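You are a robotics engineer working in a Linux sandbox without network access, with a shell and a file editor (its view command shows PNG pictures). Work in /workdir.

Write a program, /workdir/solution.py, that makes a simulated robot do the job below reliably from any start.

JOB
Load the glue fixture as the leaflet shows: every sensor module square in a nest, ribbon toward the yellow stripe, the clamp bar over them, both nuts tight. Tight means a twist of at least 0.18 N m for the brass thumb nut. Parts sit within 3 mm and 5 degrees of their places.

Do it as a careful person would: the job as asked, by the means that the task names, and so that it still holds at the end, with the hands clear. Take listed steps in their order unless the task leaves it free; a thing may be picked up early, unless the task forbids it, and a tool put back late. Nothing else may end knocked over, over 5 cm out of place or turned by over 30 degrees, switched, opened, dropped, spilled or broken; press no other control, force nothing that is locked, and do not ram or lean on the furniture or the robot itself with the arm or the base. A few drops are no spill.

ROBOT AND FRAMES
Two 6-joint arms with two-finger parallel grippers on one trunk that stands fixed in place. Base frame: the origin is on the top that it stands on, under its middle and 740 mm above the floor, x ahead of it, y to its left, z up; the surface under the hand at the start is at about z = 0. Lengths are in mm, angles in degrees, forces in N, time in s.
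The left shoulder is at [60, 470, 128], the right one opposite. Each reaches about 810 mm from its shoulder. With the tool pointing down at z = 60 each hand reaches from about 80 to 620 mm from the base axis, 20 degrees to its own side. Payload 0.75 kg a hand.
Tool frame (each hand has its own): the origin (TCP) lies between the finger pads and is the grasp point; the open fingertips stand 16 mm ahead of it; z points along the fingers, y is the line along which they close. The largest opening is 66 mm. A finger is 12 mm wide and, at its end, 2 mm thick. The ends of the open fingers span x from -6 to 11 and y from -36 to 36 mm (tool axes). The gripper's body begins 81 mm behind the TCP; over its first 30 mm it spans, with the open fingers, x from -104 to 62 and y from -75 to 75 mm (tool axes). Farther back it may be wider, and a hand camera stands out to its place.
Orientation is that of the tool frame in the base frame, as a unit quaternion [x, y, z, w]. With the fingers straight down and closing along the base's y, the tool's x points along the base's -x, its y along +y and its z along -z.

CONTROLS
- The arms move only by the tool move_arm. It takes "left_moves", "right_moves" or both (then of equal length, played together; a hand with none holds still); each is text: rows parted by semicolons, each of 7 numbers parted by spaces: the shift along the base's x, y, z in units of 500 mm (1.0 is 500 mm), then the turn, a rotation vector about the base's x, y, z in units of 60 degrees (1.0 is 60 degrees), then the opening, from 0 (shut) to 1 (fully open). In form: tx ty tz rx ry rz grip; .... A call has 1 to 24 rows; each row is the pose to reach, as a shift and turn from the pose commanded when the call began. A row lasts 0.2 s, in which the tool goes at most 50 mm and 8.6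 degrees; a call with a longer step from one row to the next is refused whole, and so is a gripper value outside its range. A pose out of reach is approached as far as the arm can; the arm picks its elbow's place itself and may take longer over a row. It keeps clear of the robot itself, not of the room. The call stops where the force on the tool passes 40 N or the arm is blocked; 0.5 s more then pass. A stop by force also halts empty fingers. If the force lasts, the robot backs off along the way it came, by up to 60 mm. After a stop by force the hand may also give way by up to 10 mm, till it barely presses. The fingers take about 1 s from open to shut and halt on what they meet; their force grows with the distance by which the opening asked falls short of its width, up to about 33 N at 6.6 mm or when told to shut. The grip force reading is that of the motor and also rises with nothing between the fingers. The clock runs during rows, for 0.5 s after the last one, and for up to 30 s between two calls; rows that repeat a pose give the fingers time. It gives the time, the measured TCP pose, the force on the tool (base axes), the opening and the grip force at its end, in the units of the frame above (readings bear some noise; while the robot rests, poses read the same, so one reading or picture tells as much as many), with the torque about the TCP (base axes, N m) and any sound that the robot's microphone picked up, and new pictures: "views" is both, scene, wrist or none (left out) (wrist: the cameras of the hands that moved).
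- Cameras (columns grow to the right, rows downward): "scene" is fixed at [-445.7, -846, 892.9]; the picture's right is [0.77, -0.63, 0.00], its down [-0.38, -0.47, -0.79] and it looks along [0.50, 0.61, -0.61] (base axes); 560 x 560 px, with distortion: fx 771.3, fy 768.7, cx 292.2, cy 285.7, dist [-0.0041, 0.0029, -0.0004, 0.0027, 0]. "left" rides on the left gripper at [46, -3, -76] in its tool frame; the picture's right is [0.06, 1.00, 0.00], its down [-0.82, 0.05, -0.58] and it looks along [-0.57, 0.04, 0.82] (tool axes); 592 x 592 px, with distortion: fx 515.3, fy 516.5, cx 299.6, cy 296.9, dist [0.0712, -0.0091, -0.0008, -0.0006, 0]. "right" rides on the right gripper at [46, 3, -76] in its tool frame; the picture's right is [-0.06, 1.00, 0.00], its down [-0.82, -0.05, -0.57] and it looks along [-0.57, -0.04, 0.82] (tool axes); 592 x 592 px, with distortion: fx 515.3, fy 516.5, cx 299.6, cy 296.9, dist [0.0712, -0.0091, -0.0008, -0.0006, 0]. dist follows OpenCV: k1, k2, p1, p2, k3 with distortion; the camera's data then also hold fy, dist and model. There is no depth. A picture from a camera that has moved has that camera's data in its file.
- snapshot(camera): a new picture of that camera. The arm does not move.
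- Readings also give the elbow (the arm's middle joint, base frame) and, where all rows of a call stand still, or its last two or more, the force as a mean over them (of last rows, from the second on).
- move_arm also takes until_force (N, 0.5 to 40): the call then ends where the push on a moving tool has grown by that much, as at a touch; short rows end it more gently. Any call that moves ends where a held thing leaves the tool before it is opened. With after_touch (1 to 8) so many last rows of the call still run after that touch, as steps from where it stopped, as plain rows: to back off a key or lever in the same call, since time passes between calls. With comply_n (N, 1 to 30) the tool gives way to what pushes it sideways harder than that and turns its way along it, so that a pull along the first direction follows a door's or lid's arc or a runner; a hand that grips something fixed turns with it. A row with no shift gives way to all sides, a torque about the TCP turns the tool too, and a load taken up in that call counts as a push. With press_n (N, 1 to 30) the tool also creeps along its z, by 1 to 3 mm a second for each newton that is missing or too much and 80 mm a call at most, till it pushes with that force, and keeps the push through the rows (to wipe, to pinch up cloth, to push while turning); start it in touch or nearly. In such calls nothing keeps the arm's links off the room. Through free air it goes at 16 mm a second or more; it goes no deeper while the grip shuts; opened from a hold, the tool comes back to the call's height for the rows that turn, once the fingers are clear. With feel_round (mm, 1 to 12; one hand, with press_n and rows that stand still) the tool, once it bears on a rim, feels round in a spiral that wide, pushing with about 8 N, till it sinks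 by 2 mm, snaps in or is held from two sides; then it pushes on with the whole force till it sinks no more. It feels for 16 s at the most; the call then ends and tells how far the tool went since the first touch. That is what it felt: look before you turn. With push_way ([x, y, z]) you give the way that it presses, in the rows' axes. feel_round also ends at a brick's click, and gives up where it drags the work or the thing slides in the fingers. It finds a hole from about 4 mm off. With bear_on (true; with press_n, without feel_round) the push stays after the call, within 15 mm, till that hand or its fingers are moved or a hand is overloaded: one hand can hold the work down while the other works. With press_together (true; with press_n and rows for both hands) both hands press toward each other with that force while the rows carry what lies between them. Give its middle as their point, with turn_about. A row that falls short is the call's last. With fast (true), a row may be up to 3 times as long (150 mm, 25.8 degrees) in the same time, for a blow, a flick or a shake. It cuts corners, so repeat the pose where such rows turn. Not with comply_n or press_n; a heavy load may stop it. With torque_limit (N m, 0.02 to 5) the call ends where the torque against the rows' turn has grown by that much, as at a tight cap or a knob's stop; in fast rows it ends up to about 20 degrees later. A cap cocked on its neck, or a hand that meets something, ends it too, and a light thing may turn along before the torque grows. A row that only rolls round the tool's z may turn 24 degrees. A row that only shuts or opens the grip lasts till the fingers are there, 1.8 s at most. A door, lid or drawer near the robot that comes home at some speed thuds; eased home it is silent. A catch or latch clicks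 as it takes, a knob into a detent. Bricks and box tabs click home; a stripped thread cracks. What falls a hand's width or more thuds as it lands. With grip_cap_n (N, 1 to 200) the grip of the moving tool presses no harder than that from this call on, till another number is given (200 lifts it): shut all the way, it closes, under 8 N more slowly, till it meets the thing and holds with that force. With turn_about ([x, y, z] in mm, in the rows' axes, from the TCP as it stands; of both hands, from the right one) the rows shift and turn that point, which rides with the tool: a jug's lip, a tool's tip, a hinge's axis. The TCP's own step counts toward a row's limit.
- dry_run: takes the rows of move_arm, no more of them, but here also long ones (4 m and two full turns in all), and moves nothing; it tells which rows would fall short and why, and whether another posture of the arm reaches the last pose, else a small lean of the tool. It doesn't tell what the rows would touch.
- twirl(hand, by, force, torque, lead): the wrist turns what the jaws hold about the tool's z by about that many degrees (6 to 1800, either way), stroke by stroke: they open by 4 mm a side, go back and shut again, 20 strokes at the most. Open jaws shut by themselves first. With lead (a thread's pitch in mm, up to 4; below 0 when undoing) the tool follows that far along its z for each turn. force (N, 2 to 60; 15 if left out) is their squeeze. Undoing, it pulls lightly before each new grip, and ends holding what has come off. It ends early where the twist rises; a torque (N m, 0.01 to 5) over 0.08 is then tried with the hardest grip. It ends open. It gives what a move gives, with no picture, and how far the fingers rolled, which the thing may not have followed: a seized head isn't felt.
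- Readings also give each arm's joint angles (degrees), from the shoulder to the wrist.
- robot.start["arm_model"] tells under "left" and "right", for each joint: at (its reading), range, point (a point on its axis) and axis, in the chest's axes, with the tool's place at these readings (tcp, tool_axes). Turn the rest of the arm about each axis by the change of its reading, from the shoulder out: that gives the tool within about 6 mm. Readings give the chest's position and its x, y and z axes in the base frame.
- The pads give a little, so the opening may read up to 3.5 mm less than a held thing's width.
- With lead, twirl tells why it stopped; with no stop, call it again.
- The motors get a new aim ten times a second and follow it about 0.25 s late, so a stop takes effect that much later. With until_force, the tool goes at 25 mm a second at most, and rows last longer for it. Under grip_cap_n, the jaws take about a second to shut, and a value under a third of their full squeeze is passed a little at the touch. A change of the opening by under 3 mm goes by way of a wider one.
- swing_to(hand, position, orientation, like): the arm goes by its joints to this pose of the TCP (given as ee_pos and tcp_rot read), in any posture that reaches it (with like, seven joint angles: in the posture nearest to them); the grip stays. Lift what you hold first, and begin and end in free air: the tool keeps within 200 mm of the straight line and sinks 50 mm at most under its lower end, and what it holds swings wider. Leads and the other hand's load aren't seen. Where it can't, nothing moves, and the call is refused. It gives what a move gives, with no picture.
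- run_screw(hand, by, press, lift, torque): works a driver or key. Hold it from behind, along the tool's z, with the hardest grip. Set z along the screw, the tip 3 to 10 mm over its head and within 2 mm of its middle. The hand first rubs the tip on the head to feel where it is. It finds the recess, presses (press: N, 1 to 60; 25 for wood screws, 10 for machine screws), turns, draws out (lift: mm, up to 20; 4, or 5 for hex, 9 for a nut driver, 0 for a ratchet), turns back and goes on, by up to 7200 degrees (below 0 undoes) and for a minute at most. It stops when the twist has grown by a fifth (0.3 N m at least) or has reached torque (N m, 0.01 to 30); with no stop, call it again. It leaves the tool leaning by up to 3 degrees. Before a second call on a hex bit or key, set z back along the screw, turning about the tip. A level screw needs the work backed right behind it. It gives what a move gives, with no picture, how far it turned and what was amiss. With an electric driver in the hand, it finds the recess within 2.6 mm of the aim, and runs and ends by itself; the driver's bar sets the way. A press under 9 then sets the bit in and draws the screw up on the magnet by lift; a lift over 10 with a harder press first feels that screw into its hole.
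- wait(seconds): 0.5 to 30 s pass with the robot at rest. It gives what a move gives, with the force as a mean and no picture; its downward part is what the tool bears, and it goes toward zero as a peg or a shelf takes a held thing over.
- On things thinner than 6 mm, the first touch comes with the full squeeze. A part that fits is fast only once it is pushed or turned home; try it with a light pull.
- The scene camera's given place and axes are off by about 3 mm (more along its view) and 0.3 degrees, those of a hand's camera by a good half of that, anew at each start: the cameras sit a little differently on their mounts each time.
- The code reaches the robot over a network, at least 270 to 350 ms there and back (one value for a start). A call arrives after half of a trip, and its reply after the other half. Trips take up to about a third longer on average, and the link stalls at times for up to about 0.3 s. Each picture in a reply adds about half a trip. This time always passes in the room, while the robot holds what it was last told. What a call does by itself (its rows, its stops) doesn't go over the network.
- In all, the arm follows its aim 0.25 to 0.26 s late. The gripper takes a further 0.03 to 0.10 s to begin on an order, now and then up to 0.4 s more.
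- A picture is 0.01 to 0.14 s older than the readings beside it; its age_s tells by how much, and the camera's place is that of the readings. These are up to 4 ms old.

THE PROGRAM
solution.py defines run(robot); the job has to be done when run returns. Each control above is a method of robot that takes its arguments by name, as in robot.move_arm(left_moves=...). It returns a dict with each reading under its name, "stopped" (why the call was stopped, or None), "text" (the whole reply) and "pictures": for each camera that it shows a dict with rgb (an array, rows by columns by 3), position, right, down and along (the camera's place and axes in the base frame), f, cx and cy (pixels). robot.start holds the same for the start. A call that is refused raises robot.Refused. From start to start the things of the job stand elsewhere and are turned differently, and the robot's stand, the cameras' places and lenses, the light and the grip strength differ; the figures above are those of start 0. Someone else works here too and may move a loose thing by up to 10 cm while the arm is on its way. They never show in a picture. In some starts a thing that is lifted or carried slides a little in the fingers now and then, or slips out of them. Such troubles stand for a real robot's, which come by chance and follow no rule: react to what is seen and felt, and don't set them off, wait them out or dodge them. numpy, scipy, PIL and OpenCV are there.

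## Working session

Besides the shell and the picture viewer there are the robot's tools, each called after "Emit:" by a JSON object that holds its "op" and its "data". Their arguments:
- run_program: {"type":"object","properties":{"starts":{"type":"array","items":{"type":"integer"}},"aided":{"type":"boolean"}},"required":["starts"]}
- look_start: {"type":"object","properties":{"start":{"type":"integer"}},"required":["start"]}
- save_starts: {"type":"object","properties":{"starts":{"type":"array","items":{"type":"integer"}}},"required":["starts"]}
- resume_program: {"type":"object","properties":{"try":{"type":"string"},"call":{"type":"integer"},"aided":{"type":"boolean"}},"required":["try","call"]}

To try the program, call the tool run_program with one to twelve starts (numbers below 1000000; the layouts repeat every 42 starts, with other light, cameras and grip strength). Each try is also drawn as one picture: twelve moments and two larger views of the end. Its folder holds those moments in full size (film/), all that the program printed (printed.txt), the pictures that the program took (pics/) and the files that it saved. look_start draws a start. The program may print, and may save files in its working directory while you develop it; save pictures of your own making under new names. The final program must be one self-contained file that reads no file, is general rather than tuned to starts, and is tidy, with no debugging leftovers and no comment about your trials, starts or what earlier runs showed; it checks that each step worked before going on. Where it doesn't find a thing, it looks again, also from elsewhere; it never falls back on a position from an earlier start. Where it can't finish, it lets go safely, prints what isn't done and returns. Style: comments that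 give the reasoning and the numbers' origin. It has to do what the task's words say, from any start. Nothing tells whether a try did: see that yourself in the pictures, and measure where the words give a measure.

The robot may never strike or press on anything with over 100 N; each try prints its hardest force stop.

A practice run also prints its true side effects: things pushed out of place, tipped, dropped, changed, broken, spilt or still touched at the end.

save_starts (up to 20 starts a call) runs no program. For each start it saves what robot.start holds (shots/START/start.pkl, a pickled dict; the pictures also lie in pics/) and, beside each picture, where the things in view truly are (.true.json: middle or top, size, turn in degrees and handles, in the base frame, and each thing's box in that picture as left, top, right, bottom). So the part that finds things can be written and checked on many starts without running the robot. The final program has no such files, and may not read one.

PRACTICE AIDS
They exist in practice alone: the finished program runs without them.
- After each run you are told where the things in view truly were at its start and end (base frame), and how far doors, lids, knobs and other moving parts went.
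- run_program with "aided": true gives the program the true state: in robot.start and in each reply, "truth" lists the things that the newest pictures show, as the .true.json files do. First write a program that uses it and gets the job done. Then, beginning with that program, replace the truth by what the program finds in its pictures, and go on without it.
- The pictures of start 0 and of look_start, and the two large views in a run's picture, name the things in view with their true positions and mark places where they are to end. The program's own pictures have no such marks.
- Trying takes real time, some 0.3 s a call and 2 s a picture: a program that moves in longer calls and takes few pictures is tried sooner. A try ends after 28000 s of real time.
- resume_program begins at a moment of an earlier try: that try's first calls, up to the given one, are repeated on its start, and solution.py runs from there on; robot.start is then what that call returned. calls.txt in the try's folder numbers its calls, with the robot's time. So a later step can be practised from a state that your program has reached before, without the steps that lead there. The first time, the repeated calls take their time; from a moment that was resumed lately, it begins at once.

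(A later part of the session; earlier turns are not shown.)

```bash
cd /workdir && cat src/10_geometry.py src/20_shapes.py src/25_models.py
```

```text
import copy
import functools

import cv2
import numpy as np
from scipy.optimize import minimize
from scipy.spatial import ConvexHull
from scipy.spatial.transform import Rotation

# ---------------------------------------------------------------- poses
# A pose is a 4x4 matrix; lengths are in mm, angles in degrees.


def pose(position=(0, 0, 0), turn=(0, 0, 0)):
    T = np.eye(4)
    T[:3, :3] = Rotation.from_rotvec(np.array(turn, float), degrees=True).as_matrix()
    T[:3, 3] = position
    return T


def flat(x, y, z=0.0, yaw=0.0):
    return pose((x, y, z), (0, 0, yaw))


def moved(T, x=0.0, y=0.0, z=0.0):
    return pose((x, y, z)) @ T


def inv(T):
    return np.linalg.inv(T)


def apply(T, points):
    return np.asarray(points, float) @ T[:3, :3].T + T[:3, 3]


def turn_of(T):
    return Rotation.from_matrix(T[:3, :3]).as_rotvec(degrees=True)


def yaw_of(T):
    return np.degrees(np.arctan2(T[1, 0], T[0, 0]))


def tilt_of(T):
    return np.degrees(np.arccos(np.clip(T[2, 2], -1, 1)))


def wrap(angle):
    return (angle + 180) % 360 - 180


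def norm(v):
    return float(np.linalg.norm(v))


def unit(v):
    return v / (np.linalg.norm(v, axis=-1, keepdims=True) + 1e-12)


# ---------------------------------------------------------------- pictures


class Picture:
    """One picture with its lens; `pose` is the camera's place as the robot gives it."""

    def __init__(self, data):
        self.rgb = np.asarray(data["rgb"])
        self.image = cv2.GaussianBlur(self.rgb.astype(np.float32), (0, 0), 0.7)
        self.palette = LOG_COLOUR
        self.height, self.width = self.rgb.shape[:2]
        self.f = float(data["f"])
        self.K = np.array([[self.f, 0, data["cx"]], [0, data.get("fy", self.f), data["cy"]], [0, 0, 1]])
        self.dist = np.array(data.get("dist", np.zeros(5)), float)
        u, _, v = np.linalg.svd(np.array([data["right"], data["down"], data["along"]], float).T)
        self.pose = np.eye(4)
        self.pose[:3, :3] = u @ v
        self.pose[:3, 3] = data["position"]

    def project(self, points):
        """Pixels of points in the camera's frame; points far outside the view stay far outside."""
        z = np.maximum(points[..., 2], 1e-3)
        x, y = points[..., 0] / z, points[..., 1] / z
        r = np.minimum(x * x + y * y, 1.5)
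        k1, k2, p1, p2, k3 = self.dist
        g = 1 + r * (k1 + r * (k2 + r * k3))
        xc, yc = np.clip(x, -1, 1), np.clip(y, -1, 1)
        u = x * g + 2 * p1 * xc * yc + p2 * (r + 2 * xc * xc)
        v = y * g + p1 * (r + 2 * yc * yc) + 2 * p2 * xc * yc
        return np.stack([self.K[0, 0] * u + self.K[0, 2], self.K[1, 1] * v + self.K[1, 2]], -1)

    def rays(self, pixels):
        pixels = np.ascontiguousarray(pixels, float).reshape(-1, 1, 2)
        n = cv2.undistortPoints(pixels, self.K, self.dist).reshape(-1, 2)
        return unit(np.c_[n, np.ones(len(n))])

    def inside(self, pixels, margin=2):
        u, v = pixels[..., 0], pixels[..., 1]
        return (u >= margin) & (v >= margin) & (u <= self.width - 1 - margin) & (v <= self.height - 1 - margin)

    def sample(self, pixels, image=None):
        """Colours at a 2-D array of pixel places."""
        pixels = np.clip(pixels, -5, 5000).astype(np.float32)
        return cv2.remap(self.image if image is None else image, pixels[..., 0], pixels[..., 1],
                         cv2.INTER_LINEAR, borderMode=cv2.BORDER_REPLICATE)

    def on_plane(self, pixels, z, camera=None):
        """Where the rays of these pixels meet the level plane at height z."""
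        camera = self.pose if camera is None else camera
        rays = self.rays(pixels) @ camera[:3, :3].T
        return camera[:3, 3] + rays * ((z - camera[2, 3]) / np.minimum(rays[:, 2], -1e-3))[:, None]


# ---------------------------------------------------------------- shapes
# Colours under neutral light. Only the ratios between them are used, so brightness and colour cast drop out.
COLOURS = {
    "table": (92, 122, 106), "steel": (160, 160, 160), "steel side": (105, 105, 105), "mat": (52, 52, 54),
    "rim": (180, 130, 48), "stripe": (190, 162, 36), "housing": (165, 160, 155), "board": (32, 80, 52),
    "chip": (48, 48, 48), "lens": (52, 50, 44), "plug": (45, 105, 185), "ribbon": (120, 105, 55),
    "brass": (140, 108, 40), "bar": (56, 56, 62), "bar side": (34, 36, 38), "finger": (34, 36, 35),
    "tray": (60, 90, 135), "paper": (200, 195, 180),
}
MATERIAL = {name: k for k, name in enumerate(COLOURS)}
LOG_COLOUR = np.log(np.array(list(COLOURS.values()), float))


def box(x0, x1, y0, y1, z0, z1):
    return [(x, y, z) for x in (x0, x1) for y in (y0, y1) for z in (z0, z1)]


def lathe(x, y, profile, sides=20):
    """A convex round body about an upright axis; the profile lists (radius, height)."""
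    a = np.arange(sides) * 2 * np.pi / sides
    grow = 2 / (1 + np.cos(np.pi / sides))  # so the polygon has the circle's mean radius
    return [(x + grow * r * c, y + grow * r * s, z) for r, z in profile for c, s in zip(np.cos(a), np.sin(a))]


class Shape:
    """A thing as a union of convex pieces, each of one material, given as (material, corner points)."""

    def __init__(self, pieces):
        planes, edges, spheres = [], [], []
        for k, (_, points) in enumerate(pieces):
            points = np.array(points, float)
            hull = ConvexHull(points)
            faces = hull.equations
            planes.append(np.unique(faces.round(6) + 0.0, axis=0))
            for i, others in enumerate(hull.neighbors):
                for corner, j in enumerate(others):
                    if i < j and faces[i, :3] @ faces[j, :3] < 0.9999:
                        a, b = points[np.delete(hull.simplices[i], corner)]
                        edges.append(np.r_[a, b, faces[i], faces[j], k])
            middle = (points.min(0) + points.max(0)) / 2
            spheres.append(np.r_[middle, np.linalg.norm(points - middle, axis=1).max()])
        self.planes, self.edges, self.spheres = planes, np.array(edges), np.array(spheres)
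        self.material = np.array([MATERIAL[name] for name, _ in pieces])
        self.corners = np.vstack([points for _, points in pieces])

    def cast(self, T, rays):
        """For rays from the camera (T: the thing's pose there): the distance to the first piece met, and that piece."""
        eye, rays = inv(T)[:3, 3], rays @ T[:3, :3]
        depth, piece = np.full(len(rays), np.inf), np.full(len(rays), -1)
        offset = self.spheres[:, :3] - eye
        near = (offset ** 2).sum(1)[:, None] - (offset @ rays.T) ** 2 < self.spheres[:, 3:] ** 2
        for k in np.flatnonzero(near.any(1)):
            ids = np.flatnonzero(near[k])
            planes = self.planes[k]
            slope = planes[:, :3] @ rays[ids].T
            slope[np.abs(slope) < 1e-9] = 1e-9
            reach = -(planes[:, :3] @ eye + planes[:, 3])[:, None] / slope
            enter = np.where(slope < 0, reach, -np.inf).max(0)
            hit = (enter < np.where(slope > 0, reach, np.inf).min(0)) & (enter > 0) & (enter < depth[ids])
            depth[ids[hit]], piece[ids[hit]] = enter[hit], k
        return depth, piece

    def gap(self, T, balls, limit):
        """The least distance, up to `limit`, between the shape at pose T and balls given as (x, y, z, radius)."""
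        centres, radii = apply(inv(T), balls[:, :3]), balls[:, 3]
        rough = np.linalg.norm(centres[:, None] - self.spheres[:, :3], axis=2) - self.spheres[:, 3] - radii[:, None]
        for k in np.flatnonzero(rough.min(0) < limit):
            planes = self.planes[k]
            outside = (centres @ planes[:, :3].T + planes[:, 3]).max(1) - radii
            limit = min(limit, np.maximum(outside, rough[:, k]).min())
        return limit


def cast(things, rays):
    """Distance and material along each ray in a list of (shape, pose in the camera); the table lies behind all."""
    depth, material = np.full(len(rays), np.inf), np.full(len(rays), MATERIAL["table"])
    for shape, T in things:
        d, piece = shape.cast(T, rays)
        nearer = d < depth
        depth[nearer], material[nearer] = d[nearer], shape.material[piece[nearer]]
    return depth, material


# The dimensions below were measured from camera pictures of the parts, to about 0.2 mm.
# Fixture frame: origin under the plate's middle, x toward the yellow stripe, y along the row of nests.
NEST_YS, NEST_FLOOR, RIM_TOP = (75, 25, -25, -75), 16.0, 20.3
STUD_YS, COLLAR_TOP, STUD_TOP = (118, -118), 28.0, 44.0
BAR_THICK, NUT_WIDTH = 8.0, 25.5


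def fixture_shape():
    pieces = [("steel side", box(-47.4, 47.4, -137.3, 137.3, 0, 11.3)),
              ("steel", box(-47.4, 47.4, -137.3, 137.3, 11.3, 12.1)),
              ("mat", box(-24.85, 24.85, -99.85, 99.85, 12.1, NEST_FLOOR)),
              ("stripe", box(29.1, 44.9, -99.85, 99.85, 12.1, 12.3))]
    # A rim's section (outward, up): a low wall with a flared lead-in.
    section = [(0, NEST_FLOOR), (0, 18.7), (1.9, RIM_TOP), (2.87, 19.45), (2, NEST_FLOOR)]
    for y in NEST_YS:
        for s in (-1, 1):
            pieces.append(("rim", [(s * (17.8 + o), y + e * 14.4, z) for o, z in section for e in (-1, 1)]))
            pieces.append(("rim", [(e * 20.5, y + s * (11.8 + o), z) for o, z in section for e in (-1, 1)]))
    for y in STUD_YS:
        pieces += [("steel side", lathe(0, y, [(7.9, 12.1), (7.9, COLLAR_TOP - 0.6)])),
                   ("steel", lathe(0, y, [(7.9, COLLAR_TOP - 0.6), (7.3, COLLAR_TOP)])),
                   ("steel", lathe(0, y, [(3, COLLAR_TOP), (3, STUD_TOP - 0.7), (2.3, STUD_TOP)], 12))]
    return Shape(pieces)


def module_shape():
    """Origin under the middle, x toward the ribbon: a seated module has the fixture's axes."""
    def ring(a, b, z):
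        return [(i * x, j * y, z) for x, y in ((a, b - 0.6), (a - 0.6, b)) for i in (-1, 1) for j in (-1, 1)]
    return Shape([("board", box(-16.9, 16.9, -10.9, 10.9, 0, 2.9)),
                  ("housing", ring(16.25, 10.15, 2.9) + ring(16.25, 10.15, 10.8) + ring(15.75, 9.65, 11.3)),
                  ("board", box(-15.2, -5.6, -9, -0.75, 11.3, 11.6)),
                  ("housing", lathe(3.5, 0, [(8.1, 11.3), (8.1, 16.4)])),
                  ("lens", lathe(3.5, 0, [(7.3, 16.4), (5, 17.5)])),
                  ("lens", lathe(3.5, 0, [(5, 17.5), (5, 25.6)])),
                  ("chip", box(12.35, 15.9, -1, 6.8, 11.3, 12.3)),
                  ("plug", box(13.35, 14.9, 0.4, 5.5, 12.3, 13.5)),
                  ("ribbon", [(x + t, y, z) for x, z in ((13, 13.5), (10, 27)) for t in (0, 0.5) for y in (1, 4.6)])])


def bar_shape():
    """Origin under the middle, x toward the yellow edge: the fitted bar has the fixture's axes."""
    ys = [-129.8] + [y + s * 9.8 for y in NEST_YS[::-1] for s in (-1, 1)] + [129.8]
    pieces = [("stripe", box(18.2, 22.9, -100, 100, BAR_THICK, BAR_THICK + 0.1))]
    for material, z0, z1 in (("bar side", 0, BAR_THICK - 0.3), ("bar", BAR_THICK - 0.3, BAR_THICK)):
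        pieces += [(material, box(-22.9, -5.9, -129.8, 129.8, z0, z1)),
                   (material, box(17.1, 22.9, -129.8, 129.8, z0, z1))]
        pieces += [(material, box(-5.9, 17.1, a, b, z0, z1)) for a, b in zip(ys[::2], ys[1::2])]
    pieces += [("bar side", lathe(0, y, [(3.6, BAR_THICK), (3.6, BAR_THICK + 0.05)], 12)) for y in STUD_YS]
    return Shape(pieces)


def nut_shape():
    """Origin under the boss that the knurled disc stands on."""
    return Shape([("brass", lathe(0, 0, [(7, 0), (7, 5)], 12)),
                  ("brass", lathe(0, 0, [(12, 5), (12.75, 5.7), (12.75, 14.3), (12, 15)], 24))])


def leaflet_shape():
    """An A3 card that leans back by 27 degrees; origin under the middle of its lower edge, x toward its back."""
    return Shape([("paper", [(x, y, z) for x, z in ((0, 0), (135, 265), (193, 0)) for y in (-210, 210)])])


def stand_shape():
    """The robot's own trunk (foot, block and backward leaning pole) and the bases of its arms, in the base frame."""
    pieces = [lathe(0, 0, [(48, 0), (48, 45)], 12), lathe(0, 0, [(34, 45), (34, 105)], 12),
              lathe(0, 0, [(24, 105)], 12) + lathe(-135, 0, [(24, 500)], 12)]
    for y in (470, -470):
        pieces += [lathe(60, y, [(105, 0), (105, 18)], 12), lathe(60, y, [(72, 18), (56, 80), (56, 150)], 12)]
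    return Shape([("finger", points) for points in pieces])


TIP_Z, TIP_X = 15.7, 3.5  # the middle of the fingertips' edge, in the tool's frame


def finger_shape(opening):
    section = [(8.5, 0, TIP_Z), (-1.5, 0, TIP_Z), (8.5, 1.6, TIP_Z), (-1.5, 1.6, TIP_Z),
               (-24.8, 6.3, -50), (22, 6.3, -50), (23, 25, -50), (-24.8, 25, -50)]
    return Shape([("finger", [(x, s * (opening / 2 + y), z) for x, y, z in section]) for s in (-1, 1)])


@functools.lru_cache(64)
def hand_balls(opening):
    """The hand as balls (x, y, z, radius) in the tool's frame: points on the fingers, closest near their tips."""
    balls = [(TIP_X - 5 * t + a * (5 + 18.5 * t), s * (opening / 2 + y), TIP_Z - 65.7 * t, 0)
             for t in np.linspace(0, 1, 11) ** 1.7 for y in (6.3 * t, 1.6 + 23.4 * t)
             for a in np.linspace(-1, 1, 5) for s in (-1, 1)]
    for s in (-1, 1):  # the fingers' carriages and their rail
        balls += [(0, s * (opening / 2 + 20), -76, 26), (0, s * 24, -105, 36), (0, s * 20, -145, 34)]
    # The housing that stands out on one side, the camera on the other, and the wrist.
    return np.array(balls + [(-80, 0, -110, 32), (-50, 0, -115, 28), (46, 0, -88, 18), (0, 0, -200, 42)])
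```

```bash
cd /workdir && cat src/30_fitting.py src/35_kinematics.py
```

```text
# ---------------------------------------------------------------- fitting a shape to a picture


class Outline:
    """The points where a shape at pose T (in the camera) should show a change of colour in the picture."""

    def __init__(self, picture, shape, T, others=(), spacing=4.0):
        e, eye = shape.edges, np.r_[inv(T)[:3, 3], 1]
        e = e[(e[:, 6:10] @ eye > 0) != (e[:, 10:14] @ eye > 0)]  # one face seen, the other not
        a, b = apply(T, e[:, :3]), apply(T, e[:, 3:6])
        length = np.linalg.norm(unit(a) - unit(b), axis=1) * picture.f
        count = np.where(length > 1, np.ceil(length / spacing), 0).astype(int)
        ids = np.repeat(np.arange(len(e)), count)
        share = (np.arange(len(ids)) - np.repeat(np.cumsum(count) - count, count) + 0.5) / count[ids]
        e = e[ids]
        points = e[:, :3] + share[:, None] * (e[:, 3:6] - e[:, :3])
        seen = apply(T, points)
        keep = (seen[:, 2] > 20) & picture.inside(picture.project(seen), 3)
        e, points, seen = e[keep], points[keep], seen[keep]
        pixels, piece = picture.project(seen), e[:, 14].astype(int)
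        along = unit(picture.project(apply(T, points + 0.1 * unit(e[:, 3:6] - e[:, :3]))) - pixels)
        normal = np.c_[along[:, 1], -along[:, 0]]
        middle = picture.project(apply(T, points + 0.1 * unit(shape.spheres[piece, :3] - points)))
        normal *= -np.sign(((middle - pixels) * normal).sum(1))[:, None]  # outward from the piece
        keep = np.zeros(len(points), bool)
        contrast = np.zeros((len(points), 3))
        if len(points):
            # Keep a point only if its piece is in sight just inside it and something else shows just outside.
            rays = picture.rays(np.vstack([pixels - 1.2 * normal, pixels + 1.2 * normal]))
            inner, outer = cast([(shape, T), *others], rays)[1].reshape(2, -1)
            depth = cast([(shape, T), *others], picture.rays(pixels + 0.3 * normal))[0]
            contrast = picture.palette[outer] - picture.palette[inner]
            keep = ((inner == shape.material[piece]) & (depth > np.linalg.norm(seen, axis=1) - 0.8)
                    & (np.linalg.norm(contrast, axis=1) > 0.25))
        self.points, self.pixels, self.normal = points[keep], pixels[keep], normal[keep]
        self.contrast, self.piece = contrast[keep], piece[keep]

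    def __len__(self):
        return len(self.points)

    def response(self, picture, steps):
        """How well the picture shows each point's change of colour at these steps along its normal (about 0 to 1)."""
        along = np.c_[self.normal[:, 1], -self.normal[:, 0]]
        places = self.pixels[:, None] + self.normal[:, None] * np.r_[steps[0] - 1, steps, steps[-1] + 1][:, None]
        colour = sum(picture.sample(places + k * along[:, None]) for k in (-1, 0, 1)) / 3
        level = cv2.blur(colour, (7, 1)) + 8
        change = colour[:, 2:] - colour[:, :-2]
        way = unit(self.contrast)[:, None]
        relative = change / level[:, 1:-1]
        fitting = (relative * way).sum(2)
        fitting -= 0.5 * np.linalg.norm(relative - fitting[..., None] * way, axis=2)
        # The peak's place is read from the plain change, which unlike the relative one is not drawn to the dark side.
        return fitting / (0.5 * np.linalg.norm(self.contrast, axis=1)[:, None]), (change * way).sum(2)

    def search(self, picture, reach):
        """The offset along each normal to the best matching edge, and that match's weight."""
        steps = np.arange(-reach - 1, reach + 2.0)
        match, change = self.response(picture, steps)
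        peak = (change[:, 1:-1] >= change[:, :-2]) & (change[:, 1:-1] > change[:, 2:])
        worth = np.clip(match[:, 1:-1], 0, 0.7) * peak * np.exp(-0.5 * (steps[1:-1] / (0.8 * reach)) ** 2)
        rows, k = np.arange(len(self)), worth.argmax(1) + 1
        before, at, after = change[rows, k - 1], change[rows, k], change[rows, k + 1]
        offset = steps[k] + np.clip(0.5 * (before - after) / np.minimum(before - 2 * at + after, -1e-6), -0.5, 0.5)
        return offset, np.clip((match[rows, k] - 0.08) / 0.35, 0, 1) * (worth.max(1) > 0)


class Fit:
    """A fitted pose T in the camera, the share of the outline found there, and the pose's covariance."""

    def __init__(self, T, share=0.0, count=0, covariance=None):
        self.T, self.share, self.count = T, share, count
        self.covariance = np.eye(6) * 1e4 if covariance is None else covariance


def fit(picture, shape, T, others=(), prior=None, spread=(30, 30, 30, 10, 10, 10), reaches=(10, 7, 5, 3, 3, 2)):
    """Moves a shape from T till its outline lies on the picture's edges.

    `spread` tells how far (mm, degrees, in the shape's own axes) it may lie from the pose `prior`.
    """
    prior = T if prior is None else prior
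    pull = np.diag(1 / np.square(np.array(spread, float)))
    for reach in reaches:
        line = Outline(picture, shape, T, others)
        if len(line) < 12:
            return Fit(T)
        offset, weight = line.search(picture, reach)
        goal = ((line.pixels + line.normal * offset[:, None]) * line.normal).sum(1)

        def across(U):
            return (picture.project(apply(U, line.points)) * line.normal).sum(1)

        for scale in (reach, 0.6 * reach, 0.4 * reach):
            now = across(T)
            J = np.stack([across(T @ pose(d[:3], d[3:])) - now for d in 0.01 * np.eye(6)], 1) / 0.01
            miss = goal - now
            # Neighbouring points err alike, so each counts as a measurement good to 1.5 px only.
            w = weight / (1 + (miss / max(scale, 0.8)) ** 2) ** 2 / 1.5 ** 2
            away = inv(prior) @ T
            information = J.T @ (J * w[:, None]) + pull
            step = np.linalg.solve(information, J.T @ (w * miss) - pull @ np.r_[away[:3, 3], turn_of(away)])
            T = T @ pose(step[:3], step[3:])
    # The shapes are good to 0.5 mm, which from close by is more than the edges' 1.5 px.
    found = (weight > 0.25) & (np.abs(goal - across(T)) < np.maximum(1.5, 0.5 * picture.f / apply(T, line.points)[:, 2]))
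    return Fit(T, found.mean(), int(found.sum()), np.linalg.inv(information))


def nut_edges():
    """The nut's sharp edges as pairs of points: the bore's mouth, and three rims with 24 teeth each."""
    rings = []
    for radii, z, count in (((3.35, 3.35), 15, 16), ((12.3, 11.7), 15, 48), ((13, 12.35), 14.3, 48), ((13, 12.35), 5.7, 48)):
        a, r = np.arange(count + 1) * 2 * np.pi / count, np.resize(radii, count + 1)
        points = np.c_[r * np.cos(a), r * np.sin(a), np.full(count + 1, z)]
        rings.append(np.stack([points[:-1], points[1:]], 1))
    return np.vstack(rings)


def fit_teeth(picture, T, rough):
    """The pose of a nut seen from close by, `rough` mm about T. It mirrors its surroundings, so any edge counts.

    The share tells how far the best pose stands out from the others: about 1 for a nut, under 0.7 for none.
    """
    edges, eye = nut_edges(), inv(T)[:3, 3]
    middles = edges.mean(1)
    edges = edges[(middles[:, 2] > 10) | (((eye - middles) * unit(middles * (1, 1, 0))).sum(1) > 15)] - (0, 0, 15)
    top, sight = T @ pose((0, 0, 15)), unit(eye - (0, 0, 15))
    slopes = [cv2.Sobel(picture.image, -1, dx, 1 - dx) / 8 for dx in (1, 0)]

    def varied(x):
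        """x holds shifts in the top's plane and along the line of sight, and a turn; each unit is about a pixel."""
        return top @ pose(0.2 * np.r_[x[:2], 0] + x[2] * sight, x[3:])

    def strength(x, shifts=np.zeros((1, 2))):
        a, b = np.moveaxis(picture.project(apply(varied(x), edges)), 1, 0)
        places = np.stack([a + t * (b - a) for t in (0.2, 0.5, 0.8)]).reshape(1, -1, 2) + shifts[:, None]
        gx, gy = (picture.sample(places, slope).reshape(len(shifts), 3, -1, 3).mean(1) for slope in slopes)
        along = unit(b - a)
        return np.sqrt(np.linalg.norm(gx * along[:, 1:] - gy * along[:, :1], axis=2)).mean(1)

    def grid(half, step):
        line = np.arange(-half, half + step, step) * picture.f / top[2, 3]
        return np.stack(np.meshgrid(line, line), -1).reshape(-1, 2)

    shifts = grid(rough, 0.3)
    starts = [np.array([0, 0, depth, 0, 0, yaw]) for depth in np.linspace(-rough, rough, 3) * 0.7 for yaw in range(0, 15, 3)]
    coarse = np.array([strength(x, shifts) for x in starts])
    found = []
    for k in np.argsort(-coarse.max(1))[:3]:
        ray = inv(top)[:3, :3] @ picture.rays(picture.project(top[:3, 3]) + shifts[coarse[k].argmax()])[0]
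        start = starts[k] + np.r_[(inv(top)[:2, 3] - ray[:2] * inv(top)[2, 3] / ray[2]) / 0.2, 0, 0, 0, 0]
        simplex = start + 1.5 * np.vstack([np.zeros(6), np.eye(6)])
        found.append(minimize(lambda x: -strength(x)[0], start, method="Nelder-Mead",
                              options={"initial_simplex": simplex, "xatol": 0.1, "fatol": 1e-3}))
    best = min(found, key=lambda result: result.fun)
    U = varied(best.x) @ pose((0, 0, -15))
    return Fit(U @ flat(0, 0, 0, -yaw_of(inv(T) @ U)), -0.55 * (best.fun / np.median(strength(best.x, grid(6, 1))) + 1), len(edges))


# ---------------------------------------------------------------- kinematics
# Joints: waist, shoulder, elbow, forearm roll, wrist pitch, wrist roll. Lengths and ranges are those of
# robot.start["arm_model"]. `side` is +1 for the left arm and -1 for the right, its mirror image.
SHOULDER = np.array([60.0, 470.0, 128.0])
UPPER_ARM, FOREARM, HAND = (59.55, 0.0, 300.0), 300.0, 200.0
JOINT_LOW = np.array([-175, -104, 2, -175, -105, -175.0])
JOINT_HIGH = np.array([175, 70, 178, 175, 126, 175.0])
DOWN = pose(turn=(0, 180, 0))  # fingers down, closing along y, the camera on the -x side
FLANGE = pose(turn=(0, 90, 0))  # from the wrist's axes to the tool's


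def about(axis, angle, shift=(0, 0, 0)):
    c, s = np.cos(np.radians(angle)), np.sin(np.radians(angle))
    i, j = (axis + 1) % 3, (axis + 2) % 3
    T = np.eye(4)
    T[i, i], T[i, j], T[j, i], T[j, j] = c, -s, s, c
    T[:3, 3] = shift
    return T


def elbow_frame(side, q):
    return about(2, -side * q[0], SHOULDER * (1, side, 1)) @ about(1, q[1]) @ about(1, q[2] - 90, UPPER_ARM)


def forward(side, q):
    wrist = about(0, -side * q[3], (FOREARM, 0, 0)) @ about(1, q[4]) @ about(0, -side * q[5])
    return elbow_frame(side, q) @ wrist @ about(1, 90, (HAND, 0, 0))


def inverse(side, T):
    """The joint angles (elbow up, wrist bent down) for a tool pose, or None where the arm is too short."""
    x, y, z = T[:3, 3] - HAND * T[:3, 2] - SHOULDER * (1, side, 1)
    upper, bend = norm(UPPER_ARM), np.degrees(np.arctan2(UPPER_ARM[0], UPPER_ARM[2]))
    cosine = (x * x + y * y + z * z - upper ** 2 - FOREARM ** 2) / (2 * upper * FOREARM)
    if abs(cosine) >= 1:
        return None
    fold = np.arccos(cosine)
    lean = np.arctan2(np.hypot(x, y), z) - np.arctan2(FOREARM * np.sin(fold), upper + FOREARM * cosine)
    q = [-side * np.degrees(np.arctan2(y, x)), np.degrees(lean) - bend, np.degrees(fold) + bend]
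    R = elbow_frame(side, q)[:3, :3].T @ T[:3, :3] @ FLANGE[:3, :3].T
    a, b, c = np.degrees([np.arctan2(R[1, 0], -R[2, 0]), np.arccos(np.clip(R[0, 0], -1, 1)),
                          np.arctan2(R[0, 1], R[0, 2])])
    return np.array(q + [-side * a, b, -side * c])


def outward_of(side, T):
    """The level line from the arm's shoulder to a pose."""
    return (T[:3, 3] - SHOULDER * (1, side, 1)) * (1, 1, 0)


def difference(A, B):
    """Shift and turn, in base axes, from pose B to pose A."""
    return np.r_[A[:3, 3] - B[:3, 3], turn_of(A @ inv(B))]


def jacobian(side, q, frame=np.eye(4)):
    """How a frame on the tool shifts and turns per degree of each joint."""
    here = forward(side, q) @ frame
    return np.stack([difference(forward(side, q + step) @ frame, here) / 0.01 for step in 0.01 * np.eye(6)], 1)


def reach(side, T, margin=6.0):
    """As inverse, but None also where a joint would come within `margin` degrees of its end or the elbow of straight."""
    q = inverse(side, T)
    fine = q is not None and (q > JOINT_LOW + margin).all() and (q < JOINT_HIGH - margin).all()
    return q if fine and q[2] > 22 + 2 * margin and q[4] > 5 else None
```

```bash
cd /workdir && cat src/40_arm.py src/45_views.py
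```

```text
# ---------------------------------------------------------------- arms
FULL_OPENING = 66.0
ROW_SHIFT, ROW_TURN = 36.0, 6.5  # three quarters of what a row may do
SLOW = 0.06  # the pace of fine moves, 2 mm a row: a jerk would scatter the joints over their dead bands


class Trouble(Exception):
    """A step did not work; the caller looks again and tries anew."""


def sag(q):
    """By how many degrees the arm's weight bends each joint. This and `friction` are fitted to their lag in free air."""
    upper, fore = np.sin(np.radians([q[1] + 11, q[1] + q[2]]))  # the links' levers
    return np.array([0, 0.94 * upper + 0.6 * fore, 0.45 * fore, 0, 0, 0])


def friction(q):
    """Half of each joint's dead band, which widens with its load; a tenth is left off, so that moves end short."""
    return 0.9 * (np.array([0.17, 0.16, 0.26, 0.12, 0.1, 0.13]) + np.array([0, 0.57, 0.29, 0, 0, 0]) * np.abs(sag(q)))


def rows_between(A, B):
    d = difference(B, A)
    return max(norm(d[:3]) / ROW_SHIFT, norm(d[3:]) / ROW_TURN)


def subdivided(path, step):
    """The joint angles along a path after its first point, no joint changing by more than `step` at a time."""
    return [a + t * (b - a) for a, b in zip(path, path[1:])
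            for t in np.linspace(0, 1, int(np.abs(b - a).max() / step) + 2)[1:]]


class Arm:
    """One arm. `joints` and `tool` tell where it truly is: its readings plus the offsets found with the camera."""

    def __init__(self, robot, name):
        self.robot, self.name, self.side = robot, name, 1 if name == "left" else -1
        self.offsets = np.zeros(6)
        self.lead = np.zeros(6)  # how far the command stands ahead of the joints, their sag left aside
        self.push = np.zeros(6)  # the part of that lead which presses on something
        self.facing = DOWN  # the commanded orientation: the sum of all turns since the start, when it is straight down
        self.opening = FULL_OPENING
        self.load = None  # the thing in the fingers, with its pose in the tool's frame
        self.bench = np.array(COLOURS["table"], float)
        self.note(robot.start)
        # The camera sits a little differently on its mount than it is given, so find the fingers in its picture.
        picture = Picture(robot.start["pictures"][name])
        given = inv(forward(self.side, self.read)) @ picture.pose
        fingers = fit(picture, finger_shape(self.width), inv(given), spread=(2, 2, 2, 0.2, 0.2, 0.2),
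                      reaches=(25, 15, 8, 4, 3, 2))
        self.mount = inv(fingers.T) if fingers.share > 0.4 else given

    def note(self, reply):
        # The third of the seven angles is a dummy. They are rounded to 0.1 degree; the tool's place is finer.
        q = np.delete(reply[self.name + "_joint angles"], 2)
        rest = reply[self.name + "_ee_pos"] - forward(self.side, q)[:3, 3]
        self.read, self.width = q + np.linalg.pinv(jacobian(self.side, q)[:3]) @ rest, reply[self.name + "_width"]
        return reply

    @property
    def joints(self):
        return self.read + self.offsets

    @property
    def tool(self):
        return forward(self.side, self.joints)

    @property
    def twist(self):
        """The last joint's angle, counted clockwise."""
        return -self.side * self.read[5]

    @property
    def aim(self):
        """Where the tool would go if what it presses on gave way."""
        return forward(self.side, self.joints + self.push)

    def rows(self, moves):
        rows = np.c_[np.array(moves) / np.repeat((500, 60), 3), np.full(len(moves), self.opening / FULL_OPENING)]
        return {self.name + "_moves": ";".join(" ".join(f"{v:.5f}" for v in row) for row in rows)}

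    def moves(self, commands):
        """Joint commands (as read, the lead included) as shifts and turns from the last command."""
        origin, *poses = [forward(self.side, q - sag(q)) for q in [self.read + self.lead, *commands]]
        return [difference(T, origin) for T in poses]

    def allowed(self, T):
        """Asks the robot, which keeps a margin of its own from the arm's base, whether it would go to a pose near it."""
        outward = unit(outward_of(self.side, T))
        ends = [inverse(self.side, moved(T, *(out * outward + (0, 0, up)))) for out, up in ((130, 80), (-3, -3))]
        if any(q is None for q in ends):
            return False
        path = np.vstack([np.linspace(self.joints, ends[0], 12), np.linspace(*ends, 8)]) - self.offsets
        short = self.robot.dry_run(**self.rows(self.moves(path))).get(self.name + " hand would fall short") or ""
        return str(len(path)) not in short.split("(")[0].replace(",", " ").split()

    def play(self, moves, **options):
        """Sends rows of shifts and turns. A stop puts the command where the tool is, so the sag becomes a lead."""
        try:
            reply = self.note(self.robot.move_arm(**self.rows(moves), **options))
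        except self.robot.Refused as refusal:
            raise Trouble(f"the {self.name} arm refused a move ({refusal})") from None
        self.facing = pose(turn=moves[-1][3:]) @ self.facing
        stopped = reply["stopped"] or "out of reach" in reply["text"] and "out of reach"
        if stopped:
            self.facing, self.lead, self.push = forward(self.side, self.read), sag(self.read), np.zeros(6)
            if "torque_limit" not in options or "torque" not in stopped:
                raise Trouble(f"the {self.name} arm was stopped ({stopped})")
        return reply

    def send(self, commands, **options):
        reply = self.play(self.moves(commands), **options)
        self.lead = commands[-1] - self.read
        return reply

    def roll(self, angle, step=20, **options):
        """Turns the last joint alone, clockwise as seen from behind, and tells whether a twist stopped it.

        The axis is the commanded one: about the sagging tool's own axis the other joints would have to move too.
        """
        calls = int(abs(angle) / step / 23) + 1
        for _ in range(calls):
            turns, before = np.linspace(0, angle / calls, int(abs(angle) / calls / step) + 2)[1:], self.read
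            if self.play([np.r_[0, 0, 0, turn * self.facing[:3, 2]] for turn in turns], **options)["stopped"]:
                return True
            self.lead[:5] += (before - self.read)[:5]
        return False

    def relax(self):
        """Takes the command back to the joints. Nothing moves, but the arm neither presses nor creeps any more."""
        self.send([self.read + share * self.lead for share in (0.67, 0.33, 0)])
        self.lead, self.push = np.zeros((2, 6))

    def follow(self, path, touching=False, pace=1.0):
        """Moves through true joint angles, each joint's command leading by its friction.

        In touch, the way that was not gone is kept as the push. In free air it is forgotten, so that the next move
        corrects it.
        """
        before, commands, last, way = self.read, [self.read + self.lead], self.joints + self.push, np.zeros(6)
        for q in subdivided([last, *path], 2.0):
            moving = np.abs(q - last) > np.maximum(0.05, friction(q) / 5)
            way, last = np.where(moving, np.sign(q - last), way), np.where(moving, q, last)
            commands.append(q - self.offsets + np.where(way, way * friction(q), self.lead - self.push))
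        poses = [forward(self.side, q) for q in commands]
        length = np.cumsum([0] + [rows_between(a, b) + 1e-6 for a, b in zip(poses, poses[1:])]) / pace
        # Start and end gently: a row covers a third of the usual way, the next two thirds.
        count = int(np.ceil(length[-1] + 2 * min(length[-1], 1)))
        steps = np.minimum(np.minimum(np.arange(1, count + 1), np.arange(count, 0, -1)), 3)
        marks = np.cumsum(steps) / steps.sum() * length[-1]
        commands = np.array([np.interp(marks, length, column) for column in np.transpose(commands)]).T
        for part in np.array_split(commands, np.ceil(count / 22)):
            self.send(part)
        self.push = (path[-1] - self.joints) * touching
        # A joint that has slid stands at the edge of its dead band, wherever it has come to rest.
        band, slid = friction(self.read), way * (self.read - before) > 0.15
        self.lead = self.push + np.where(slid, way * band, np.clip(self.lead - self.push, -band, band))

    def line(self, T):
        """The joint angles along the straight way to a tool pose."""
        here = self.aim
        d = difference(T, here)
        count = int(3 * rows_between(here, T)) + 1
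        path = [reach(self.side, pose(here[:3, 3] + t * d[:3], t * d[3:]) @ pose(turn=turn_of(here)), 0)
                for t in np.arange(1, count + 1) / count]
        if any(q is None for q in path):
            raise Trouble(f"the {self.name} arm cannot go straight to {T[:3, 3].round()}")
        return path

    def move(self, T, **options):
        self.follow(self.line(T), **options)

    def settle(self, T):
        """Comes to a pose from above, so that the shoulder, which has by far the most friction, need not turn back."""
        for k in range(5):
            miss = difference(T, self.tool)
            aside = k < 2 and (norm(miss[:2]) > 2.5 or norm(miss[3:]) > 1.5)
            if aside or not -8 < miss[2] < 1.5:
                self.move(moved(T, z=4), pace=2 * SLOW)
            elif miss[2] < -1.2:
                self.move(moved(self.tool, z=miss[2] + 0.3), pace=SLOW)
        self.nudge(T)

    def nudge(self, T, touching=False):
        """Takes out a small miss sideways and in yaw with the wrist alone; the waist slips in steps of over 1 mm."""
        tips, wanted = pose((0, 0, TIP_Z)), [0, 1, 5]
        if not touching:
            self.relax()
        for _ in range(1 if touching else 4):
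            miss = difference(T @ tips, self.tool @ tips)[wanted]
            if norm(miss * (1, 1, 2)) < (0.35 if self.load else 0.9):  # open fingers have room to spare
                break
            step = np.linalg.solve(jacobian(self.side, self.joints, tips)[wanted, 3:], miss)
            self.follow([self.joints + self.push + np.r_[0, 0, 0, step]], touching, SLOW / 2)

    def hold(self, **options):
        """One row that stands still."""
        before = self.read
        reply = self.send([self.read + self.lead], **options)
        self.push = (self.push + before - self.read) * self.push.any()
        return reply

    def set_opening(self, opening):
        self.opening = float(np.clip(opening, 0, FULL_OPENING))
        self.hold()

    def look(self):
        return View(self, self.hold(views="wrist")["pictures"][self.name])


# ---------------------------------------------------------------- finding things by their colours
LIGHT, DARK, YELLOW, BLUE, GREEN = range(5)


def ramp(x, zero, one):
    return np.clip((x - zero) / (one - zero), 0, 1)


class View(Picture):
    """A hand camera's picture. Its place follows the arm's offsets, also those found after it was taken."""

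    def __init__(self, arm, data):
        super().__init__(data)
        self.arm, self.read = arm, arm.read
        self.fingers = (finger_shape(arm.width), inv(arm.mount))
        # The green bench top gives the white balance. Its excess of green is the same in warm and in cold light.
        r, g, b = np.moveaxis(np.log(self.image + 4), 2, 0)
        bench = (np.abs(2 * g - r - b - 0.39) < 0.13) & (np.abs(r - b) < 0.45) & (g > np.log(60))
        if bench.mean() > 0.08:
            arm.bench = np.median(self.image[bench], axis=0)
        r, g, b = np.moveaxis(np.log(self.image * (COLOURS["table"] / arm.bench) + 4), 2, 0)
        level = np.exp((r + g + b) / 3) / np.mean(COLOURS["table"])
        yellow, blue = ramp(r - b, 0.15, 0.35) * ramp(level, 0.35, 0.5), ramp(b - r, 0.3, 0.45)
        dark = ramp(level, 0.85, 0.65) * np.maximum(ramp(g - r, 0.2, 0.12), ramp(level, 0.55, 0.4))
        green = ramp(g - r, 0.1, 0.18) * (1 - blue) * (1 - dark)
        light = ramp(level, 0.75, 0.95) * (1 - np.maximum(np.maximum(yellow, blue), green))
        self.kinds = np.dstack([light, dark * (1 - yellow) * (1 - blue), yellow, blue, green]).astype(np.float32)
        grid = np.stack(np.meshgrid(np.arange(2, self.width, 4), np.arange(2, self.height, 4)), -1)
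        covered = np.isfinite(cast([self.fingers], self.rays(grid))[0]).reshape(grid.shape[:2])
        covered = cv2.dilate(covered.astype(np.uint8), np.ones((3, 3)))
        self.clear = 1 - cv2.resize(covered, (self.width, self.height)).astype(np.float32)

    def hues(self):
        """This view with its hues stressed over its brightness, which misleads where brass glints or a shadow falls."""
        def stressed(colours):
            logs = np.log(colours + 6)
            return 2 * logs - 1.55 * logs.mean(-1, keepdims=True) + 2.5

        view = copy.copy(self)
        view.image = np.exp(stressed(self.image * (COLOURS["table"] / self.arm.bench))).astype(np.float32)
        view.palette = stressed(np.exp(self.palette))
        return view

    def camera_at(self, offsets):
        return forward(self.arm.side, self.read + offsets) @ self.arm.mount

    @property
    def camera(self):
        return self.camera_at(self.arm.offsets)

    def pixels(self, points):
        return self.project(apply(inv(self.camera), points))

    def shows(self, points):
        """Which of these points are inside the picture and not behind a finger."""
        pixels = self.pixels(points)
        return self.inside(pixels) & (self.sample(pixels[None], self.clear)[0] > 0.5)

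    def from_above(self, corner, size, cell, z):
        """The kinds of colour and the visible part of a level patch at height z, as maps indexed [x, y]."""
        x, y = np.meshgrid(*(corner[k] + cell * np.arange(size[k]) for k in (0, 1)), indexing="ij")
        pixels = self.pixels(np.dstack([x, y, np.full_like(x, z)]))
        seen = self.sample(pixels, self.clear) * self.inside(pixels).astype(np.float32)
        return np.dstack([self.sample(pixels, self.kinds[..., k].copy()) * seen for k in range(5)]), seen


def rect(x, y, half_x, half_y, middle_x=0):
    return (np.abs(x - middle_x) < half_x) & (np.abs(y) < half_y)


# A pattern lists regions of a thing's top view as (kind of colour, whether it should be there, region).
def fixture_pattern(x, y):
    return [(LIGHT, True, rect(x, y, 46, 136) & ~rect(x, y, 38, 101, 12)), (DARK, True, rect(x, y, 24, 99)),
            (YELLOW, True, rect(x, y, 8, 99, 37)), (LIGHT, False, rect(x, y, 62, 152) & ~rect(x, y, 51, 141))]


def module_pattern(x, y):
    lens = np.hypot(x, y) < 8
    return [(LIGHT, True, rect(x, y, 16, 10) & ~lens), (DARK, True, lens),
            (LIGHT, False, rect(x, y, 24, 18) & ~rect(x, y, 18, 12))]


def bar_pattern(x, y):
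    return [(DARK, True, rect(x, y, 22, 129) & ~rect(x, y, 16, 100, 9)), (YELLOW, True, rect(x, y, 3, 100, 20.3)),
            (DARK, False, rect(x, y, 36, 143) & ~rect(x, y, 27, 134))]


def nut_pattern(x, y):
    r = np.hypot(x, y)
    return [(YELLOW, True, (r > 4) & (r < 12)), (YELLOW, False, (r > 17) & (r < 22))]


def tray_pattern(x, y):
    return [(BLUE, True, rect(x, y, 43, 98)), (BLUE, False, rect(x, y, 58, 113) & ~rect(x, y, 47, 102))]


def leaflet_pattern(x, y):
    """Only the foot of the card, since its upper part lies elsewhere in each view."""
    return [(LIGHT, True, rect(x, y, 15, 205, 17)), (GREEN, True, rect(x, y, 15, 205, -17)),
            (GREEN, True, rect(x, y, 12, 240, 10) & (np.abs(y) > 214))]


class Kind:
    """A kind of thing: its shape and its pattern, which lies at height `top` and is sought on a grid of `cell` mm."""

    def __init__(self, name, shape, pattern=None, top=0, cell=5, yaws=()):
        self.name, self.shape, self.top, self.cell, self.yaws = name, shape, top, cell, yaws
        self.radius = np.hypot(*shape.corners[:, :2].T).max()
        self.low, self.high = shape.corners.min(0), shape.corners.max(0)
        line = cell * np.arange(-(self.radius + 20) // cell + 1, (self.radius + 20) // cell + 1)
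        x, y = np.meshgrid(line, line, indexing="ij")
        self.masks = [[(kind, there, (mask / mask.sum()).astype(np.float32))
                       for kind, there, mask in pattern(x * c + y * s, y * c - x * s)]
                      for c, s in zip(np.cos(np.radians(yaws)), np.sin(np.radians(yaws)))]

    def spot(self, views, z=0.0, near=None, within=None, most=6, least=0.1):
        """The best matches of the pattern for a thing standing at height z, as (score, pose), best first."""
        corners = np.vstack([view.on_plane([(u, v) for u in (0, view.width) for v in (0, view.height)], z, view.camera)
                             for view in views])[:, :2]
        low, high = np.clip((corners.min(0) - self.radius / 2, corners.max(0) + self.radius / 2), *BENCH)
        if near is not None:
            low, high = np.clip((near[:2] - within - self.radius - 15, near[:2] + within + self.radius + 15), low, high)
        size = ((high - low) // self.cell).astype(int) + 1
        kinds, seen = map(sum, zip(*(view.from_above(low, size, self.cell, z + self.top) for view in views)))
        kinds, seen = kinds / np.maximum(seen, 1e-3)[..., None], np.minimum(seen, 1)
        scores = []
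        for regions in self.masks:
            # What no view shows counts as a poor match, but not as a contradiction.
            scores.append(np.prod([0.3 + cv2.filter2D(((kinds[..., kind] if there else 1 - kinds[..., kind]) - 0.3) * seen,
                                                      -1, mask, borderType=cv2.BORDER_CONSTANT)
                                   for kind, there, mask in regions], axis=0))
        best, yaw = np.max(scores, axis=0), self.yaws[np.argmax(scores, axis=0)]
        found = []
        while len(found) < most and best.max() > least:
            i, j = np.unravel_index(best.argmax(), best.shape)
            place = low + self.cell * np.array([i, j])
            if near is None or norm(place - near[:2]) < within:
                found.append((best[i, j], flat(*place, z, yaw[i, j])))
            cv2.circle(best, (int(j), int(i)), int(max(20, self.radius / 2) / self.cell), 0, -1)
        return found


BENCH = np.array([[-150.0, -750.0], [650.0, 750.0]])  # all that a hand can reach
FIXTURE = Kind("fixture", fixture_shape(), fixture_pattern, 14, 5, np.arange(0, 360, 5))
MODULE = Kind("sensor module", module_shape(), module_pattern, 12, 2, np.arange(0, 180, 15))
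BAR = Kind("clamp bar", bar_shape(), bar_pattern, 8, 3, np.arange(0, 360, 3))
NUT = Kind("thumb nut", nut_shape(), nut_pattern, 13, 2, np.zeros(1))
TRAY = Kind("tray", Shape([("tray", box(-45, 45, -100, 100, 0, 8))]), tray_pattern, 8, 3, np.arange(0, 180, 3))
LEAFLET = Kind("leaflet", leaflet_shape(), leaflet_pattern, 0, 4, np.arange(-90, 90, 2))
STAND = Kind("robot's stand", stand_shape())

# How much each kind of colour (light, dark, yellow, blue, green) speaks for a material of the module.
EVIDENCE = np.zeros((len(COLOURS) + 1, 5), np.float32)
EVIDENCE[[MATERIAL[name] for name in ("housing", "lens", "board", "plug")]] = [
    (1, -0.3, -1, -1, -1), (-0.7, 0.7, 0, -1, -1), (-0.7, 0.2, 0, -1, 0.3), (0, 0, 0, 4, 0)]


def align_module(view, poses, slide=12, half=34):
    """Draws a module as this view would show it in each pose, slides it to match, and returns the poses, best first."""
    middle, z = poses[0][:2, 3], poses[0][2, 3] + MODULE.top
    kinds, _ = view.from_above(middle - half - slide, [2 * (half + slide) + 1] * 2, 1, z)
    x, y = np.meshgrid(*(m + np.arange(-half, half + 1) for m in middle), indexing="ij")
    eye = inv(view.camera)
    rays = unit(apply(eye, np.c_[x.ravel(), y.ravel(), np.full(x.size, z)]))
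    found = []
    for T in poses:
        piece = MODULE.shape.cast(eye @ T, rays)[1].reshape(x.shape)
        drawn = EVIDENCE[np.where(piece < 0, -1, MODULE.shape.material[piece])]
        score = sum(cv2.matchTemplate(kinds[..., k].copy(), drawn[..., k].copy(), cv2.TM_CCORR) for k in range(5))
        shift = np.array(np.unravel_index(score.argmax(), score.shape)) - slide
        found.append((score.max() / drawn.max(2).sum(), pose((*shift, 0)) @ T))
    return sorted(found, key=lambda match: -match[0])
```

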